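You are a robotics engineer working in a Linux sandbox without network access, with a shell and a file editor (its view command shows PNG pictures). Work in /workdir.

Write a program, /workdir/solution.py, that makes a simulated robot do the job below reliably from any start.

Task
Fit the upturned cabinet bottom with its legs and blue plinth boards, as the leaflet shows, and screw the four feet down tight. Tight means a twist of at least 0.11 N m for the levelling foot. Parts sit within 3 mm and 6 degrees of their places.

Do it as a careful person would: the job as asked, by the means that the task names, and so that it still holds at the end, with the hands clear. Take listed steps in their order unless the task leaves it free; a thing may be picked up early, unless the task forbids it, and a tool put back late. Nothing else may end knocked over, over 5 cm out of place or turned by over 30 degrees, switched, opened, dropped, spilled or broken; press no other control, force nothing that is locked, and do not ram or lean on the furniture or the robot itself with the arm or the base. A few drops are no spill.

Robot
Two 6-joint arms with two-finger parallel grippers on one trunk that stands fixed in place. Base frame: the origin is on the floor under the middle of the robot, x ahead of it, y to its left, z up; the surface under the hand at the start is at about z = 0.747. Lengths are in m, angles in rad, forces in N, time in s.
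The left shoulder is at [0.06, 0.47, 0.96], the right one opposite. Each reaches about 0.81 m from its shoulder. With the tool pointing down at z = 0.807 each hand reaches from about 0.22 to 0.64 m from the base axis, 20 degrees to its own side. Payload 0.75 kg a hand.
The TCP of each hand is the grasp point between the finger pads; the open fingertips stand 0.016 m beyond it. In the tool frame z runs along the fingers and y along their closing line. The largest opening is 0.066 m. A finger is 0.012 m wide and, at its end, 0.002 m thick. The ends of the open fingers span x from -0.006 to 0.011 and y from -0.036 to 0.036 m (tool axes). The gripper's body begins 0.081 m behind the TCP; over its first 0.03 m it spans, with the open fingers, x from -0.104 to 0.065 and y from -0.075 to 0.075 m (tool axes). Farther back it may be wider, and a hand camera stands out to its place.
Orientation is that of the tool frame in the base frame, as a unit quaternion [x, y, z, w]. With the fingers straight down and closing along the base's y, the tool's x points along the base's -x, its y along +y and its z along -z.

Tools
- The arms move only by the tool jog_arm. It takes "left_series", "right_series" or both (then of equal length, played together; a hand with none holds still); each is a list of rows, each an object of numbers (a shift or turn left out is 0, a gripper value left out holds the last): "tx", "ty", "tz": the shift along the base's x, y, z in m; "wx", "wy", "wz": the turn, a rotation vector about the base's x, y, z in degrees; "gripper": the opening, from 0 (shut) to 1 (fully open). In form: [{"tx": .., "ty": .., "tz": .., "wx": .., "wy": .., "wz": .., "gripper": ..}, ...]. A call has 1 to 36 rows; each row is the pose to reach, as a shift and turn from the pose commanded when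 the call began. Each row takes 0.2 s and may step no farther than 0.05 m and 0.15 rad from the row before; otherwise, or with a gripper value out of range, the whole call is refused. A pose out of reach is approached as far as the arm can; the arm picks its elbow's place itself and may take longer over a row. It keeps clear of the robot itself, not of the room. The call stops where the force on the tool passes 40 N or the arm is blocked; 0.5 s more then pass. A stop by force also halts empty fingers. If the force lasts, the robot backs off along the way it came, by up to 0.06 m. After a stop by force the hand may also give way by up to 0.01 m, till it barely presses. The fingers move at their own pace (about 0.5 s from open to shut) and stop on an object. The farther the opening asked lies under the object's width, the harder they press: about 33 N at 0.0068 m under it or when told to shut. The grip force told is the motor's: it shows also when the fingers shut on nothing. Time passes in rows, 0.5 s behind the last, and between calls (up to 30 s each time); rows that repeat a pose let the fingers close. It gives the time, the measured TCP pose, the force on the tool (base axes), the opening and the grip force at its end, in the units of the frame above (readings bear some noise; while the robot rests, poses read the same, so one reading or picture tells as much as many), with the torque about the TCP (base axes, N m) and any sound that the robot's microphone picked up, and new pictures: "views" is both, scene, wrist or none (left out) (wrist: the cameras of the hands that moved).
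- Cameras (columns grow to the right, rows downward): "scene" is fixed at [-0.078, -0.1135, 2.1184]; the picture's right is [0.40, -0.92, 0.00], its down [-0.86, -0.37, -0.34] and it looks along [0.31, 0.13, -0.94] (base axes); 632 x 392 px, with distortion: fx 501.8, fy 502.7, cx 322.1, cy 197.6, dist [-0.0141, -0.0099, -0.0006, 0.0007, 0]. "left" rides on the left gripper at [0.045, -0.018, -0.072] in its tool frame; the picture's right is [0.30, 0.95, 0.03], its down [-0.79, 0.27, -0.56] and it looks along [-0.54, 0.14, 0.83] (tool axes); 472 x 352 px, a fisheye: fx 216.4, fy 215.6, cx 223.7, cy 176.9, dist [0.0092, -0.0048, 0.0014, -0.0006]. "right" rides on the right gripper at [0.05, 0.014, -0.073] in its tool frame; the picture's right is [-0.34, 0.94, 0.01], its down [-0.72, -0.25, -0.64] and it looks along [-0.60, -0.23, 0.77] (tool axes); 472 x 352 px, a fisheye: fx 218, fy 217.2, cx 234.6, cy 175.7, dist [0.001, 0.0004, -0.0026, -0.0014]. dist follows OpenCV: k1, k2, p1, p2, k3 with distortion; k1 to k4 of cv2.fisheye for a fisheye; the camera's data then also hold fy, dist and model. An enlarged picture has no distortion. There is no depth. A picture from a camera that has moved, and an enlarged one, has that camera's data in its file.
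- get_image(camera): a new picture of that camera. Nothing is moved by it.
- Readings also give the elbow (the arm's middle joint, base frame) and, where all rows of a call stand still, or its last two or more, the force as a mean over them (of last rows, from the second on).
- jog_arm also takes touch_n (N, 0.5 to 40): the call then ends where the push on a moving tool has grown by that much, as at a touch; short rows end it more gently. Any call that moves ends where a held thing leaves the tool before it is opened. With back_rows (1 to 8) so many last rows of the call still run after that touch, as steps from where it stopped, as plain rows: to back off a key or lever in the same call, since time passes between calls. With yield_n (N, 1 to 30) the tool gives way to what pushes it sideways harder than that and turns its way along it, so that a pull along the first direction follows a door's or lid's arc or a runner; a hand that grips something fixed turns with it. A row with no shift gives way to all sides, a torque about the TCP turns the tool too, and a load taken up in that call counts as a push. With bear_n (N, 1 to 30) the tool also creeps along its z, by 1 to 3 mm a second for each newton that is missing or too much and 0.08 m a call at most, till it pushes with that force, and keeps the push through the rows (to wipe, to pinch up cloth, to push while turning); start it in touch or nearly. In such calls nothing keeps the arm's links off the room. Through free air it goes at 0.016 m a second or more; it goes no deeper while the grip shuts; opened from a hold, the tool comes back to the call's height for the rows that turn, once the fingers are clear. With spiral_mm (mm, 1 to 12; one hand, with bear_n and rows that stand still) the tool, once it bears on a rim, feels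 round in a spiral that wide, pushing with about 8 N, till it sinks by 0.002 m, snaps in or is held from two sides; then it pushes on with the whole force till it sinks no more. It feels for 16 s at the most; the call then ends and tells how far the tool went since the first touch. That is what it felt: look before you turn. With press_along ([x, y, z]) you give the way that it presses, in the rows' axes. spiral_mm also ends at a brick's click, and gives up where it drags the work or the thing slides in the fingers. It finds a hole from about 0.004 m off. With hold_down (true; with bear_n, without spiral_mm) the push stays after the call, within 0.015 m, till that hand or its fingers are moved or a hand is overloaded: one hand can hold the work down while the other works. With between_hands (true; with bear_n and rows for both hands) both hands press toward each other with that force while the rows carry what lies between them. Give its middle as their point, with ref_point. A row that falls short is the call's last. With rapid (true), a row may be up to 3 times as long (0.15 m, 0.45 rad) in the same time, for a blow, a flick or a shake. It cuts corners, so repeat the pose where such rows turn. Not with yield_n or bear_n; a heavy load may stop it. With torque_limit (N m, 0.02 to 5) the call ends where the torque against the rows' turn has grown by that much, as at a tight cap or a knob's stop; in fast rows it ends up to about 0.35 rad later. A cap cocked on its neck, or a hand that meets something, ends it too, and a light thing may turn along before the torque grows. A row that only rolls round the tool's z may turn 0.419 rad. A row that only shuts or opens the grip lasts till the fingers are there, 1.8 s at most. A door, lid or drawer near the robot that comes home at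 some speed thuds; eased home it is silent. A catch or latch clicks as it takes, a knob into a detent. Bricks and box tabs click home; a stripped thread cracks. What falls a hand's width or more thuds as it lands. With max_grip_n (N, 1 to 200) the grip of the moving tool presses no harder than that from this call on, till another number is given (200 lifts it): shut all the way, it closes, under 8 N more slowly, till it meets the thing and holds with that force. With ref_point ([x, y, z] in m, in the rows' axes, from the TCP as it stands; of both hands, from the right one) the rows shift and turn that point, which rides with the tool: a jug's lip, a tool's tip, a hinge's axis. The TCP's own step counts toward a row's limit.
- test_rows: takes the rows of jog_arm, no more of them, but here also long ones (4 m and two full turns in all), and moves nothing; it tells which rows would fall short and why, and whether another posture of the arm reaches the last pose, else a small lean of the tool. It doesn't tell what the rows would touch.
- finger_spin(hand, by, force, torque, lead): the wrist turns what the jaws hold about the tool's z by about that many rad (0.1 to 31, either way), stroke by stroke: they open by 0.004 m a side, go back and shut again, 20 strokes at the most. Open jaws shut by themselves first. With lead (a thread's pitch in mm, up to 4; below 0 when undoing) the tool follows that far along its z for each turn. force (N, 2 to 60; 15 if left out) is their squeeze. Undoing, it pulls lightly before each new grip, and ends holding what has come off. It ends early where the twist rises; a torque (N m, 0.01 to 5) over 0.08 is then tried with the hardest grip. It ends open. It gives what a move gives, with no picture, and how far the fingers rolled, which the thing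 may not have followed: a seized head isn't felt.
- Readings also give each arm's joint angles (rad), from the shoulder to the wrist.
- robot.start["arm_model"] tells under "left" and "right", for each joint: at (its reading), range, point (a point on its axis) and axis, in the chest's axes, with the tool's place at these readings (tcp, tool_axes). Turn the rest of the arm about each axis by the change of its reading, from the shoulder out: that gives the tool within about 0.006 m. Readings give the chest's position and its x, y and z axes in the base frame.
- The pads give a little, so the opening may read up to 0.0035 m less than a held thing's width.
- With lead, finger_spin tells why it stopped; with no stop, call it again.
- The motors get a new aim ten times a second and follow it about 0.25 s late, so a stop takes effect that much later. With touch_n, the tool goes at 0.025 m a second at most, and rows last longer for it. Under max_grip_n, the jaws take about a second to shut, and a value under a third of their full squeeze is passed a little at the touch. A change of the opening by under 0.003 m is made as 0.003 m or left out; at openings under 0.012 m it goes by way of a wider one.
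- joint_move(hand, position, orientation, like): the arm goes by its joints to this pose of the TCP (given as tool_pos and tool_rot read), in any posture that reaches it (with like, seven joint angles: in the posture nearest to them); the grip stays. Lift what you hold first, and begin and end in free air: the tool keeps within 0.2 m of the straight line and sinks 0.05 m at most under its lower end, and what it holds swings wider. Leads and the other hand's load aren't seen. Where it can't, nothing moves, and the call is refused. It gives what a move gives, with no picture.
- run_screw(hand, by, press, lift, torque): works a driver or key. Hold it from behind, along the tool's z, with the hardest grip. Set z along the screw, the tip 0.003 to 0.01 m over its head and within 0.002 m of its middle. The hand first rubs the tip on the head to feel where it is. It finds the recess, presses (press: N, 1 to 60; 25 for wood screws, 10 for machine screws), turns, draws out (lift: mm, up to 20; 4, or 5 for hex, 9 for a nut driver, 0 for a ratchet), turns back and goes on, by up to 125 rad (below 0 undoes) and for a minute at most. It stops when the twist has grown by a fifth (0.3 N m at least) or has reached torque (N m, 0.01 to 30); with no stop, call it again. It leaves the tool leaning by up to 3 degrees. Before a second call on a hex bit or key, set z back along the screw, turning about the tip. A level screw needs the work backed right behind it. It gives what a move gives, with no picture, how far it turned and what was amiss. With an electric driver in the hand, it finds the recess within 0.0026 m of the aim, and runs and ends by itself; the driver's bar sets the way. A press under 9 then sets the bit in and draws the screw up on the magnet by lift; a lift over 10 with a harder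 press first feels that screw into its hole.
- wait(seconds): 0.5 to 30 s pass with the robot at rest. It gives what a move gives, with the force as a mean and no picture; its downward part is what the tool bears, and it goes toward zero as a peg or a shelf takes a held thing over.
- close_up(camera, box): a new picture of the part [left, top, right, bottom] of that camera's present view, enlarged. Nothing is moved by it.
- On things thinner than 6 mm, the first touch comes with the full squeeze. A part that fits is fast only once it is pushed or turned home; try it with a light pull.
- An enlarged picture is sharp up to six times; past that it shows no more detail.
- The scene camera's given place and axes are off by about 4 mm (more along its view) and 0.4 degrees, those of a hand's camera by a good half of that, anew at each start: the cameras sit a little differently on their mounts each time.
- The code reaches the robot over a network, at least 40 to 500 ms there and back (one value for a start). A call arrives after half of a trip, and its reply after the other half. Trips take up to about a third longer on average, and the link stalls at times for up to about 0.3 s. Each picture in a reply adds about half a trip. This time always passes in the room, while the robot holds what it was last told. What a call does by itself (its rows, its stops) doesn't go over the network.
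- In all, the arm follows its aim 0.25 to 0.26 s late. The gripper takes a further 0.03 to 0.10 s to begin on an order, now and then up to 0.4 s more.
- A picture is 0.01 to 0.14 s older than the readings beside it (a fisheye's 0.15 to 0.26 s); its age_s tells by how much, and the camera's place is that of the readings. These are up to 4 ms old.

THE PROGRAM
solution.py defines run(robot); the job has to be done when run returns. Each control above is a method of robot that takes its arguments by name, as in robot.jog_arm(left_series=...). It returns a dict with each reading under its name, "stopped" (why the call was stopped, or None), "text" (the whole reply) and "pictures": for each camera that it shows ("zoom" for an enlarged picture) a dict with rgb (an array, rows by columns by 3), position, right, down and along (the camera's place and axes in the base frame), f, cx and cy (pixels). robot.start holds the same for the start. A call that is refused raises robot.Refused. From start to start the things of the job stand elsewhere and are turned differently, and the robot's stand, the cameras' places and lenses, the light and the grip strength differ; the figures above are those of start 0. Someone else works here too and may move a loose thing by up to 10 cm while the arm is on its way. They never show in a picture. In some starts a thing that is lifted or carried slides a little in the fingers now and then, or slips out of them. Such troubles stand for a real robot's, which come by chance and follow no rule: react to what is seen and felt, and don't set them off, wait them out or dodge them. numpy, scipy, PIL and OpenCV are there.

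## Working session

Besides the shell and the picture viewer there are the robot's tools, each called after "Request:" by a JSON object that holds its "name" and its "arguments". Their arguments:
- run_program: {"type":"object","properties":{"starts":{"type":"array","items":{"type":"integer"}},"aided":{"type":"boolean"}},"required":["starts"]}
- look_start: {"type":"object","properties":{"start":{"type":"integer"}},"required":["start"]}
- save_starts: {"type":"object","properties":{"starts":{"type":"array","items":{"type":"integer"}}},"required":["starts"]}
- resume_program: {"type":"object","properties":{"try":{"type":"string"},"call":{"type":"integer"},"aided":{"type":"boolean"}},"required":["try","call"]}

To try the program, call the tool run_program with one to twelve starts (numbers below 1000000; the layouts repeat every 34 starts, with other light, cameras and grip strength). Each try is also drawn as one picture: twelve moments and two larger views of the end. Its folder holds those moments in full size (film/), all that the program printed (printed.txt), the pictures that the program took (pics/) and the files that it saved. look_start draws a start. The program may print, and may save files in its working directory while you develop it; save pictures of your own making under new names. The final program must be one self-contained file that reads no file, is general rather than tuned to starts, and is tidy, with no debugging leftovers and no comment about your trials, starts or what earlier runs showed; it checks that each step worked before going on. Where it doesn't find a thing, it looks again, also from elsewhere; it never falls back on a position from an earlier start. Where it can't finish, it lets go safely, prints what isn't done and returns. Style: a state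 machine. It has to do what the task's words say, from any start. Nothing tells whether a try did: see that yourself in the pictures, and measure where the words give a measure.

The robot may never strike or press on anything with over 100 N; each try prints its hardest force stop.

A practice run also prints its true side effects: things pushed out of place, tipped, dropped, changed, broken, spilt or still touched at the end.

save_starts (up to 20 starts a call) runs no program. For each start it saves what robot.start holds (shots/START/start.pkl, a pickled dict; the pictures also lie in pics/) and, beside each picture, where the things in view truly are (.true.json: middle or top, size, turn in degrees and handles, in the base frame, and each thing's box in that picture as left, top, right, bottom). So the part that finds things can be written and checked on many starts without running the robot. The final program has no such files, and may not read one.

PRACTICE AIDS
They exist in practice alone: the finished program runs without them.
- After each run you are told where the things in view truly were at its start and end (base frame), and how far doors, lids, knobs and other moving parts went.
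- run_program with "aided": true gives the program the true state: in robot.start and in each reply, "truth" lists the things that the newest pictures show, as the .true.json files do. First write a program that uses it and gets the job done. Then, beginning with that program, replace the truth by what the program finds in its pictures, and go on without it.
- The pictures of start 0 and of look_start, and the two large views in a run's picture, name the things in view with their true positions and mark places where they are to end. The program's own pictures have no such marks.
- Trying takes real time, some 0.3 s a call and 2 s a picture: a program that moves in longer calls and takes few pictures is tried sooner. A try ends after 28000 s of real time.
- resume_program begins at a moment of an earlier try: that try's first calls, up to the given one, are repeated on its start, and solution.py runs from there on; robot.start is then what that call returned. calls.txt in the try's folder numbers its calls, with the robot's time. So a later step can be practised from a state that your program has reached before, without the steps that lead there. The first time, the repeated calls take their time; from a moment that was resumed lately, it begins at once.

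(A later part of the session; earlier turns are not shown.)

```bash
cd /workdir; ls; wc -l src/*.py; cat solution.py; cat dev.py | head -120
```

```text
__pycache__
camlib.py
dev.py
devarm.py
devlib.py
devlog.py
dv.py
ex.py
lg.py
off.py
pics
runs
sh.py
shots
sm.py
solution.py
src
start0
tmp
tr.py
tt.py
   174 src/a_geom.py
   199 src/b_shapes.py
   280 src/c_vision.py
   152 src/d_kin.py
   261 src/e_arm.py
   201 src/f_plan.py
   279 src/g_find.py
   149 src/h_kit.py
   697 src/i_job.py
  2392 total
import sys; sys.path.insert(0,'/workdir')
from dev import *
def run(robot):
    drive(robot,'037_start47/ck1237.pkl',cap=7000,stall=1200)
import sys; sys.path.insert(0,'/workdir')
import devlog,pickle,time,traceback
asm=devlog.build(); globals().update({k:v for k,v in asm.__dict__.items() if not k.startswith('__')})
from PIL import Image
np.set_printoptions(precision=2,suppress=True,linewidth=200)
exec(open('/workdir/dv.py').read().split('np.set_printoptions')[1].split('\n',1)[1])
U=np.array([1e3]*3+[57.3]*3)
def _slim(v):
    d=dict(v.__dict__); d.pop('maps',None); d.pop('tone',None); d.pop('paints',None); return d
def _fat(v,d):
    v.__dict__.update(d); v.tone=cv2.GaussianBlur(v.rgb.astype(np.float32),(0,0),0.7)
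View.__getstate__=_slim; View.__setstate__=_fat
def _slimkit(k):
    d=dict(k.__dict__); d['_templates']={}; d['_grasps']={}; return d
Kit.__getstate__=_slimkit
# ---- tracing
LOG=[]
def say(*a):
    LOG.append(' '.join(str(x) for x in a)); open('trace.txt','a').write(LOG[-1]+'\n')
def f1(v): return '['+' '.join('%.1f'%x for x in v)+']'
class G: j=None; R=None; k=0; snaps=True
_search=asm.search
def search_(shape,T,views,spread,others=Solids(),*a,**k):
    f=_search(shape,T,views,spread,others,*a,**k); j=G.j
    if j is None: return f
    name=next((n for n,s in j.kit.shapes.items() if s is shape),'work'); piv=at(T,shape.middle) if name!='work' else j.arm.T[:3,3]
    say('     see',name,'%.2f'%f.score,f.count,f1(gap(T,f.T,piv)*U),'#%d'%G.R.n); G.k+=1
    if G.snaps and name!='panel': Image.fromarray(overlay(views[-1],[(shape,f.T,(0,255,0) if name=='work' else (255,0,0))],z=2,others=others)).save('s%03d_%d_%s.jpg'%(G.R.n,G.k,name),quality=80)
    return f
asm.search=search_
def wrap_(cls,name,show):
    f=getattr(cls,name)
    def g(self,*a,**k):
        r=f(self,*a,**k)
        if G.j is not None: show(self,r,*a,**k)
        return r
    g.__name__=name; setattr(cls,name,g)
def extra(r): return ' | '.join(l for l in r['text'].split('\n') if not l.startswith(('left_','right_','chest','truth','clock','stops so far')) and 'joints allow' not in l)[:250]
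def _jog(a,r,*x,**k):
    if r['stopped'] or extra(r): say('     !! #%d'%G.R.n,extra(r)[:150])
wrap_(Arm,'jog',_jog)
wrap_(Arm,'grip',lambda a,r,w,**k:say('    grip %.1f -> %.1f'%(w*1e3,a.width*1e3),'F',f1(a.force),f1(gap(G.j.part.T@G.j.move.grasp,a.T)*U) if w==0 and a.held is None else ''))
def _off(j,goal): return f1(np.kron(np.eye(2),j.kit.P[:3,:3].T)@j.offset(goal)*U)
wrap_(Job,'hover',lambda j,r,goal,h,tries=0:say('    hover %.1f'%(h*1e3),_off(j,goal),'F',f1(j.arm.force),'#%d'%G.R.n))
wrap_(Job,'sight_opening',lambda j,r,v:say('    opening',f1(np.kron(np.eye(2),j.kit.P[:3,:3].T)@gap(j.move.goal,r[0],at(j.move.goal,j.leads.mean(0)))*U),'pinch %.1f'%(r[1]*1e3)))
wrap_(Job,'ease_in',lambda j,r,goal,end,room:say('    eased',end,'%.1f'%(room*1e3),_off(j,goal),'F',f1(j.arm.force)))
wrap_(Job,'press',lambda j,r,goal,force,step,stop=0:say('    press %.0f to %.1f'%(force,stop*1e3),_off(j,goal),'F',f1(j.arm.force),'load %.1f #%d'%(j.arm.load,G.R.n)))
wrap_(Arm,'wind',lambda a,r,poses,*x,**k:say('    wind %d rows, turned before %.0f'%(len(poses),G.j.slot.turned/DEG),'left',f1(gap(poses[-1],a.T)*U),'F',f1(a.force),'M',r[a.side+'_torque'],'w%.1f'%(a.width*1e3),'h %.1f'%(G.j.offset(G.j.move.goal)[2]*1e3)))
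wrap_(Arm,'_absorb',lambda a,r,reply:a.posture[3]<0.25 and say('     !! elbow %.2f'%a.posture[3]))
wrap_(Arm,'gauge',lambda a,r:say('    gauge',a.side,r,f1(gap(a.told_mount,a.calibration.mount)*U)))
wrap_(Job,'centre',lambda j,r:say('    centred',_off(j,j.move.goal),'F',f1(j.arm.force)))
def _find(s,r,w):
    tr=[t for t in (G.R.truth or []) if t['name'] in KIND]; o=[]
    for p in r:
        c=s.kit.middle(p); o.append('%s %.1f (%d,%d,%d) t%.0f'%(p.kind,p.evidence,*(c*1e3),np.arccos(min(1,p.T[2,2]))/DEG))
    say('    found',{k:v for k,v in w.items() if v},'; '.join(o))
wrap_(Scout,'find',_find)
def _measure(j,r):
    kit=j.kit; say('    MEAS',' '.join('%s%s(%.1f,%.1f,%.1f)%s'%(''.join(x[0] for x in s.name.split()[:-1]),s.name.split()[-1][0].upper(),*(kit.misfit(s,f.T)[:3]@kit.P[:3,:3]*1e3),'' if f.score>.5 else 's%.2f'%f.score) for s,f in r.items() if s.kind not in('socket','leg')))
wrap_(Job,'measure',_measure)
_ft=asm.fit_together
def ft_(*a):
    j,G.j=G.j,None
    if j is not None: pickle.dump((j,a,G.R.truth),open('meas%d.pkl'%G.R.n,'wb'))
    r=_ft(*a); G.j=j; return r
asm.fit_together=ft_
def true_offsets(j,truth):
    if not truth: return ''
    kit=j.kit; got={}
    for t in truth:
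        kind=KIND.get(t['name'])
        if not kind: continue
        c=np.array(t['centre']); mid=lambda s:at(kit.homes(s)[0],kit.shapes[kind].middle)
        s=min((s for s in kit.slots if s.kind==kind),key=lambda s:norm(mid(s)-c))
        if norm(mid(s)-c)<0.04: got[s]=(at(inv(kit.P),mid(s)),at(inv(kit.P),c),t['tilt'])
    ref=[v for s,v in got.items() if s.kind=='socket']
    if len(ref)<3: return 'few sockets'
    a=np.array([v[0] for v in ref]); b=np.array([v[1] for v in ref]); A=(a-a.mean(0))@[1,1j,0]; B=(b-b.mean(0))@[1,1j,0]; w=(B*A.conj()).sum()/(abs(A)**2).sum()
    o=[]
    for s in kit.slots:
        if s in got and s.kind not in('socket','leg'):
            m,c,t=got[s]; d=((c-b.mean(0))@[1,1j,0])/w-(m-a.mean(0))@[1,1j,0]
            o.append('%s%s(%.1f,%.1f,%.1f)%s'%(''.join(x[0] for x in s.name.split()[:-1]),s.name.split()[-1][0].upper(),d.real*1e3,d.imag*1e3,((c-b.mean(0))-(m-a.mean(0)))[2]*1e3,'t%d'%t if t else ''))
    return ' '.join(o)
def drive(robot,ck=None,until=None,patch=None,cap=4200,stall=700):
    t0=time.time()
    if ck:
        devlog.Logged.real=robot; R,j,name=pickle.load(open('/workdir/runs/'+ck,'rb')); state=getattr(j,name,None)
    else:
        R=devlog.Logged(robot); j=Job(R); state=j.gauge
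    for a in j.arms.values(): a.__dict__.setdefault('first_posture',[0.9,0.3,0.,1.2,0.,1.7,0.]); a.__dict__.setdefault('posture',list(a.first_posture))
    j.__dict__.setdefault('hunts',0); G.j,G.R=j,R; counts={}; mark=(-1,0)
    if patch: state=patch(j) or state
    try:
        while state:
            name=state.__name__; counts[name]=counts.get(name,0)+1
            if name in('choose','enter','inspect','review'): pickle.dump((R,j,name),open('ck%d.pkl'%R.n,'wb'))
            info=''
            if name=='approach':
                m=j.move; lean=lambda T:np.arccos(min(1,-(T@m.grasp)[2,2]))/DEG
                info='%s %s cost %.1f final %s lean %.0f/%.0f at %s'%(j.slot.name,m.arm.side,m.cost,m.final,lean(j.part.T),lean(m.goal),f1(j.kit.middle(j.part)*1e3))
            say('%s #%d t=%.0f real=%.0f'%(name.upper(),R.n,j.arm.clock,time.time()-t0),info)
            if until and until(j,name): break
            nd=sum(s.done for s in j.kit.slots)
            if nd!=mark[0]: mark=(nd,time.time())
            if time.time()-t0>cap or time.time()-mark[1]>stall*(1+(nd>11)): print('DEV ABORT',name,R.n); break
            state=state()
            if name=='review' or (name=='verify' and j.slot.kind=='foot'): say('    TRUE',true_offsets(j,R.truth))
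            if name=='verify': say('    misfit',f1(j.kit.misfit(j.slot,j.part.T)*U),j.slot.done)
    except Exception: traceback.print_exc(file=sys.stdout)
    print(sum(s.done for s in j.kit.slots),'done; reviews',j.reviews,'real %.0f'%(time.time()-t0),true_offsets(j,R.truth) if j.reviews else '')
    R.save(); return j
def oldpatch(j):
    old=j.kit; kit=j.kit=Kit(); kit.settle(old.P,old.k); kit.loose=old.loose
    for a,b in zip(kit.slots,old.slots):
        a.done=b.done
        if b is j.slot: j.slot=a
    for a in j.arms.values():
        a.told_mount=a.calibration.mount; a.aim=a.chain.angles(a.reading)
    j.arm.jog(np.zeros((1,6)))
```

```bash
cd /workdir; cat src/a_geom.py src/b_shapes.py
```

```text
import functools
import itertools

import cv2
import numpy as np
from scipy.spatial.transform import Rotation

MM = 1e-3
DEG = np.pi / 180
X, Y, Z = np.eye(3)


# ---------------------------------------------------------------- geometry

def rot(vector):
    return Rotation.from_rotvec(vector).as_matrix()


def rotvec(matrix):
    return Rotation.from_matrix(matrix).as_rotvec()


def norm(v):
    return np.sqrt(np.einsum('...i,...i', v, v))


def unit(v):
    return v / (norm(v)[..., None] + 1e-12)


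def pose(R=np.eye(3), t=(0, 0, 0)):
    """Rigid transform(s) as 4 x 4 matrices."""
    R, t = np.asarray(R, float), np.asarray(t, float)
    T = np.zeros(np.broadcast_shapes(R.shape[:-2], t.shape[:-1]) + (4, 4))
    T[..., :3, :3], T[..., :3, 3], T[..., 3, 3] = R, t, 1
    return T


def shift(t):
    return pose(t=t)


def turn(vector):
    return pose(rot(vector))


def inv(T):
    R = np.swapaxes(T[..., :3, :3], -1, -2)
    return pose(R, -(R @ T[..., :3, 3:])[..., 0])


def apply(T, points):
    return points @ np.swapaxes(T[..., :3, :3], -1, -2) + T[..., None, :3, 3]


def at(T, point):
    return T[..., :3, :3] @ np.asarray(point, float) + T[..., :3, 3]


def nudge(T, step, pivot=None):
    """T shifted by step[:3] and turned by step[3:] about the pivot (world axes)."""
    step = np.asarray(step, float)
    pivot = T[..., :3, 3] if pivot is None else pivot
    Q = rot(step[..., 3:])
    arm = (Q @ (T[..., :3, 3] - pivot)[..., None])[..., 0]
    return pose(Q @ T[..., :3, :3], pivot + arm + step[..., :3])


def gap(A, B, pivot=None):
    """The step for which nudge(A, step, pivot) is B."""
    pivot = A[..., :3, 3] if pivot is None else pivot
    D = B @ inv(A)
    moved = (D[..., :3, :3] @ pivot[..., None])[..., 0] + D[..., :3, 3]
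    return np.concatenate([moved - pivot, rotvec(D[..., :3, :3])], -1)


def covariance(shifts, turns, axes=np.eye(3), lever=(0, 0, 0)):
    """Of a step with these standard deviations along and about the given axes, at the end of a lever."""
    root = np.kron(np.eye(2), axes) * np.r_[np.broadcast_to(shifts, 3), np.broadcast_to(turns, 3)]
    root[:3] += np.cross(root[3:].T, lever).T
    return root @ root.T


def angle_between(a, b):
    return np.arccos(np.clip((unit(a) * unit(b)).sum(-1), -1, 1))


def heading(v):
    return np.arctan2(v[..., 1], v[..., 0])


def wrap(angle, period=2 * np.pi):
    return (angle + period / 2) % period - period / 2


def in_batches(function, rows, size):
    """function(rows), worked out so many rows at a time to save memory."""
    return np.concatenate([function(some) for some in np.array_split(rows, len(rows) // size + 1)])


def all_ways(count):
    """Directions spread evenly over the sphere."""
    i = np.arange(count) + 0.5
    z, a = 1 - 2 * i / count, i * np.pi * (3 - 5 ** 0.5)
    return np.c_[np.sqrt(1 - z * z) * np.cos(a), np.sqrt(1 - z * z) * np.sin(a), z]


class Solids:
    """Boxes and upright cylinders, each given by a pose and half sizes."""

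    def __init__(self, T=(), half=(), is_round=()):
        self.T = np.reshape(np.asarray(T, float), (-1, 4, 4))
        self.half = np.reshape(np.asarray(half, float), (-1, 3))
        self.is_round = np.asarray(is_round, bool)

    @staticmethod
    def box(low, high, is_round=False):
        low, high = np.asarray(low, float), np.asarray(high, float)
        return Solids(shift((low + high) / 2), abs(high - low) / 2, [is_round])

    def __add__(self, other):
        return Solids(np.r_[self.T, other.T], np.r_[self.half, other.half],
                      np.r_[self.is_round, other.is_round])

    def __len__(self):
        return len(self.half)

    def moved(self, T):
        return Solids(T @ self.T, self.half, self.is_round)

    def scaled(self, k):
        return Solids(pose(self.T[:, :3, :3], self.T[:, :3, 3] * k), self.half * k, self.is_round)

    def grown(self, margin):
        return Solids(self.T, self.half + margin, self.is_round)

    def near(self, point, radius):
        keep = self.distances(np.reshape(point, (1, 3)))[:, 0] < radius
        return Solids(self.T[keep], self.half[keep], self.is_round[keep])

    def distances(self, points):
        """Signed distance of every point from every solid."""
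        p = apply(inv(self.T), points)
        d = abs(p) - self.half[:, None]
        r = self.is_round
        d[r, :, 0] = np.hypot(p[r, :, 0], p[r, :, 1]) - self.half[r, :1]
        d[r, :, 1] = -1
        return norm(np.maximum(d, 0)) + np.minimum(d.max(-1), 0)

    def distance(self, points):
        if not len(self):
            return np.ones(points.shape[:-1])
        return self.distances(points.reshape(-1, 3)).min(0).reshape(points.shape[:-1])

    def hide(self, eye, points):
        """Which of the points lie behind a solid, as seen from the eye."""
        if not len(self):
            return np.zeros(len(points), bool)
        back = inv(self.T)
        e = apply(back, eye[None])
        d = apply(back, points) - e
        d[abs(d) < 1e-9] = 1e-9
        h = self.half[:, None]
        a, b = (-h - e) / d, (h - e) / d
        enter, leave = np.minimum(a, b), np.maximum(a, b)
        r = self.is_round
        if r.any():
            dd = (d[r, :, :2] ** 2).sum(-1)
            mid = -(d[r, :, :2] * e[r, :, :2]).sum(-1) / dd
            disc = mid ** 2 - ((e[r, :, :2] ** 2).sum(-1) - h[r, :, 0] ** 2) / dd
            root = np.where(disc > 0, np.sqrt(abs(disc)), -1)
            enter[r, :, :2], leave[r, :, :2] = (mid - root)[..., None], (mid + root)[..., None]
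        enter, leave = enter.max(-1), leave.min(-1)
        return ((enter < leave) & (leave > 0) & (enter < 1)).any(0)


# ---------------------------------------------------------------- models of the kit

DARK, GREY, BLUE, PLY, WHITE, ANY = range(6)

# The kit's proportions in millimetres. Its true size is measured at run time.
DIM = dict(
    panel_x=135.15, panel_y=88.2, panel_z=16.0, leg_x=75.0, leg_y=38.15, dowel_x=16.0, hole_r=3.93,
    flange_x=22.95, flange_y=19.98, flange_z=3.8, cup=16.8, cup_in=13.46, cup_z=26.0, floor_z=4.0,
    dowel_r=3.6, dowel_z=10.0,
    leg=12.88, leg_z=69.85, bore_r=8.3,
    foot_r=21.03, lobe=0.62, foot_z=11.8, disc_r=14.73, stem_r=7.0, stem_z=14.1,
    long_x=126.75, board=5.98, board_z=69.7, groove_x=112.1, groove=6.5, groove_y=2.1,
    collar_y=30.08, collar=17.18, collar_in=13.91, collar_low=37.9, collar_high=49.6,
    short_x=64.95)
LOBES = 14

# The turns about its x axis, in degrees, with which a part lies on level ground when it doesn't stand.
LYING = dict(socket=(-98, -30, 30, 98, 180), leg=(90, 180), foot=(45, 90, 180), long=(-44, 90), short=(90,))


class Shape:
    """A rigid model: its solids, points along its edges and points on its faces.

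    An edge row holds point, tangent, the normals of the two faces and whether it
    only shows as an outline. A face row holds point, normal and material."""

    def __init__(self, solids=Solids(), edges=np.zeros((0, 13)), faces=np.zeros((0, 7))):
        self.solids, self.edges, self.faces = solids, edges, faces

    def __add__(self, other):
        return Shape(self.solids + other.solids, np.r_[self.edges, other.edges],
                     np.r_[self.faces, other.faces])

    def moved(self, T):
        edges, faces = self.edges.copy(), self.faces.copy()
        for rows, count in ((edges, 4), (faces, 2)):
            for i in range(count):
                rows[:, 3 * i:3 * i + 3] = rows[:, 3 * i:3 * i + 3] @ T[:3, :3].T
            rows[:, :3] += T[:3, 3]
        return Shape(self.solids.moved(T), edges, faces)

    def scaled(self, k):
        edges, faces = self.edges.copy(), self.faces.copy()
        edges[:, :3] *= k
        faces[:, :3] *= k
        return Shape(self.solids.scaled(k), edges, faces)

    def fused(self):
        """Without the edges and faces that vanish where the solids meet."""
        p, a, b = self.edges[:, :3], self.edges[:, 6:9], self.edges[:, 9:12]
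        filled = [self.solids.distance(p + 0.2 * (i * a + j * b)) < 0
                  for i, j in ((1, 1), (1, -1), (-1, 1))]
        square = abs(a).max(1) * abs(b).max(1) - abs((a * b).sum(1)) > 0.999
        keep = ~square | ~np.any(filled, 0)
        free = self.solids.distance(self.faces[:, :3] + 0.3 * self.faces[:, 3:6]) > 0
        return Shape(self.solids, self.edges[keep], self.faces[free])

    def middle(self):
        return (self.faces[:, :3].min(0) + self.faces[:, :3].max(0)) / 2

    def flip(self):
        """The turn that swaps top and bottom."""
        return nudge(pose(), np.r_[0, 0, 0, np.pi * X], self.middle)

    def points(self):
        return np.r_[self.edges[:, :3], self.faces[:, :3]]

    def corners(self):
        return self.points[np.unique((self.points @ all_ways(60).T).argmax(0))]


def rows_of(*columns):
    count = len(columns[0])
    return np.hstack([np.broadcast_to(np.asarray(c, float), (count, np.shape(c)[-1] if np.ndim(c) else 1))
                      for c in columns])


def spaced(a, b, pitch):
    n = max(1, round(abs(b - a) / pitch))
    return a + (b - a) * (np.arange(n) + 0.5) / n


def block(low, high, paint, pitch=2.3):
    """A box; paint gives one material, or those of its -x, +x, -y, +y, -z and +z faces."""
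    ends = np.sort([low, high], 0).T
    paint = np.broadcast_to(paint, 6)
    axes = np.eye(3)
    edges, faces = [], []
    for i, j, k in ((0, 1, 2), (1, 2, 0), (2, 0, 1)):
        for a, b in itertools.product((0, 1), repeat=2):
            p = np.outer(spaced(*ends[i], pitch), axes[i]) + ends[j, a] * axes[j] + ends[k, b] * axes[k]
            edges.append(rows_of(p, axes[i], (2 * a - 1) * axes[j], (2 * b - 1) * axes[k], 0))
        for a in (0, 1):
            p = np.array([ends[i, a] * axes[i] + u * axes[j] + v * axes[k]
                          for u in spaced(*ends[j], 2.4 * pitch) for v in spaced(*ends[k], 2.4 * pitch)])
            faces.append(rows_of(p, (2 * a - 1) * axes[i], paint[2 * i + a]))
    return Shape(Solids.box(low, high), np.vstack(edges), np.vstack(faces))


def frame(centre, outer, inner, z0, z1, paint):
    """Four walls round a square opening."""
    walls = Shape()
    for s in (-1, 1):
        walls += block((s * inner, -outer, z0), (s * outer, outer, z1), paint)
        walls += block((-inner, s * inner, z0), (inner, s * outer, z1), paint)
    return walls.moved(shift(centre))


def outline(radius, count):
    """Points, tangents and outward normals of a closed curve round the z axis."""
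    a = (np.arange(count) + 0.5) * 2 * np.pi / count

    def curve(t):
        return np.c_[np.cos(t), np.sin(t), 0 * t] * np.reshape(radius(t) if callable(radius) else radius, (-1, 1))
    tangent = unit(curve(a + 1e-4) - curve(a - 1e-4))
    return curve(a), tangent, np.cross(tangent, Z)


def circle(radius, z, count=24):
    """The edge of a hole or of a patch in a face that looks up."""
    p, tangent, _ = outline(radius, count)
    return Shape(edges=rows_of(p + z * Z, tangent, Z, Z, 0))


def patch(radii, z, normal, paint):
    p = np.vstack([outline(r, max(3, round(1.3 * r)))[0] for r in radii])
    return Shape(faces=rows_of(p + z * Z, normal, paint))


def drum(radius, core, z0, z1, count, rims):
    """The dark side of a cylinder, with a rim at the ends named in rims (-1, 1)."""
    p, tangent, normal = outline(radius, count)
    edges = [rows_of(p + (z1 if s > 0 else z0) * Z, tangent, normal, s * Z, 0) for s in rims]
    before, after = unit(normal + np.roll(normal, 1, 0)), unit(normal + np.roll(normal, -1, 0))
    edges += [rows_of(p + z * Z, Z, before, after, 1) for z in spaced(z0, z1, 2.3)]
    faces = [rows_of(p[::3] + z * Z, normal[::3], DARK) for z in spaced(z0, z1, 6)]
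    return Shape(Solids.box((-core, -core, z0), (core, core, z1), True), np.vstack(edges), np.vstack(faces))


def build_shapes(d):
    """All parts in millimetres, each with its origin on the face that it sits on."""
    panel = block((-d['panel_x'], -d['panel_y'], -d['panel_z']), (d['panel_x'], d['panel_y'], 0),
                  [ANY] * 5 + [WHITE], 4)
    panel.edges = panel.edges[panel.edges[:, 2] > -0.01]
    for i, j, k in itertools.product((-1, 1), repeat=3):
        panel += circle(d['hole_r'], 0, 16).moved(shift((i * d['leg_x'] + k * d['dowel_x'], j * d['leg_y'], 0)))

    socket = block((-d['flange_x'], -d['flange_y'], 0), (d['flange_x'], d['flange_y'], d['flange_z']), DARK)
    socket = (socket + frame((0, 0, 0), d['cup'], d['cup_in'], d['flange_z'], d['cup_z'], DARK)).fused()
    for s in (-1, 1):
        dowel = drum(d['dowel_r'], d['dowel_r'], -d['dowel_z'] + 2, 0, 18, ())
        socket += (dowel + patch([1], -d['dowel_z'], -Z, DARK)).moved(shift(s * d['dowel_x'] * X))

    leg = block((-d['leg'], -d['leg'], 0), (d['leg'], d['leg'], d['leg_z']), GREY)
    leg.faces = leg.faces[(leg.faces[:, 5] < 0.5) | (norm(leg.faces[:, :2]) > d['bore_r'] + 2)]
    leg += circle(d['bore_r'], d['leg_z']) + patch([2, 4, 5], d['leg_z'], Z, DARK)

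    foot = drum(lambda a: d['foot_r'] + d['lobe'] * np.cos(LOBES * a), d['foot_r'] - d['lobe'],
                0, d['foot_z'], 6 * LOBES, (-1, 1))
    foot += drum(d['stem_r'], d['stem_r'], -d['stem_z'], 0, 24, (-1,)) + circle(d['disc_r'], d['foot_z'], 40)
    foot += patch([3, 7, 11], d['foot_z'], Z, GREY) + patch([16], d['foot_z'], Z, DARK)
    foot += patch([11, 16], 0, -Z, DARK) + patch([4], -d['stem_z'], -Z, DARK)

    t, top, paint = d['board'], d['board_z'], [PLY, PLY, BLUE, PLY, PLY, PLY]
    near, far = d['groove_x'] - d['groove'], d['groove_x'] + d['groove']
    long = block((-d['long_x'], -t, 0), (d['long_x'], d['groove_y'], top), paint, 4)
    for x0, x1 in ((-d['long_x'], -far), (-near, near), (far, d['long_x'])):
        long += block((x0, d['groove_y'], 0), (x1, t, top), paint, 4)
    for s in (-1, 1):
        x, y = s * d['leg_x'], d['collar_y']
        long += frame((x, y, 0), d['collar'], d['collar_in'], d['collar_low'], d['collar_high'], DARK)
        long += block((x - d['collar'], t, d['collar_low']), (x + d['collar'], y - d['collar'], d['collar_high']), DARK)

    short = block((-d['short_x'], -t, 0), (d['short_x'], t, top), [PLY, PLY, BLUE, BLUE, PLY, PLY], 3)
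    return dict(panel=panel, socket=socket, leg=leg, foot=foot, long=long.fused(), short=short)


MAT_Z, TABLE_Z = -16, -27.5
KIT_BOARD = Solids.box((-380, -140, TABLE_Z), (380, 190, MAT_Z))

# Where the kit board holds a part that doesn't stand well: in the tray's pockets and between the rails.
NESTS = dict(socket=[(x, 144, -5) for x in range(-120, 121, 15)],
             foot=[(-199.5, y, 1.5) for y in (-63.5, 2.5, 68.5, 134.5)] + [(x, 144, -2) for x in range(-120, 121, 40)])
TRAY_LANDS = [(-199.5, y, -2) for y in (-30.5, 35.5, 101.5)]


def kit_fittings():
    """The trays and pegs on the kit board, in the panel's frame (+y toward the robot)."""
    boxes = [(-144, 144, 127, 135, -5), (-144, 144, 153, 161, -5), (-221, -179, -86, 162, -2), (-288, -256, -89, 160, 2)]
    boxes += [(i * 110, i * 146, j * 63, j * 99, -2) for i in (-1, 1) for j in (-1, 1)]
    boxes += [(x - 4, x + 4, y - 8, y + 8, 8) for x in (-329, -350) for y in (135, 66, -25, -94)]
    boxes += [(x - 5, x + 5, y - 8, y + 8, 16) for x in (212, 232, 302, 322) for y in (130, -65)]
    return sum((Solids.box((x0, y0, TABLE_Z), (x1, y1, top)) for x0, x1, y0, y1, top in boxes), Solids())
```

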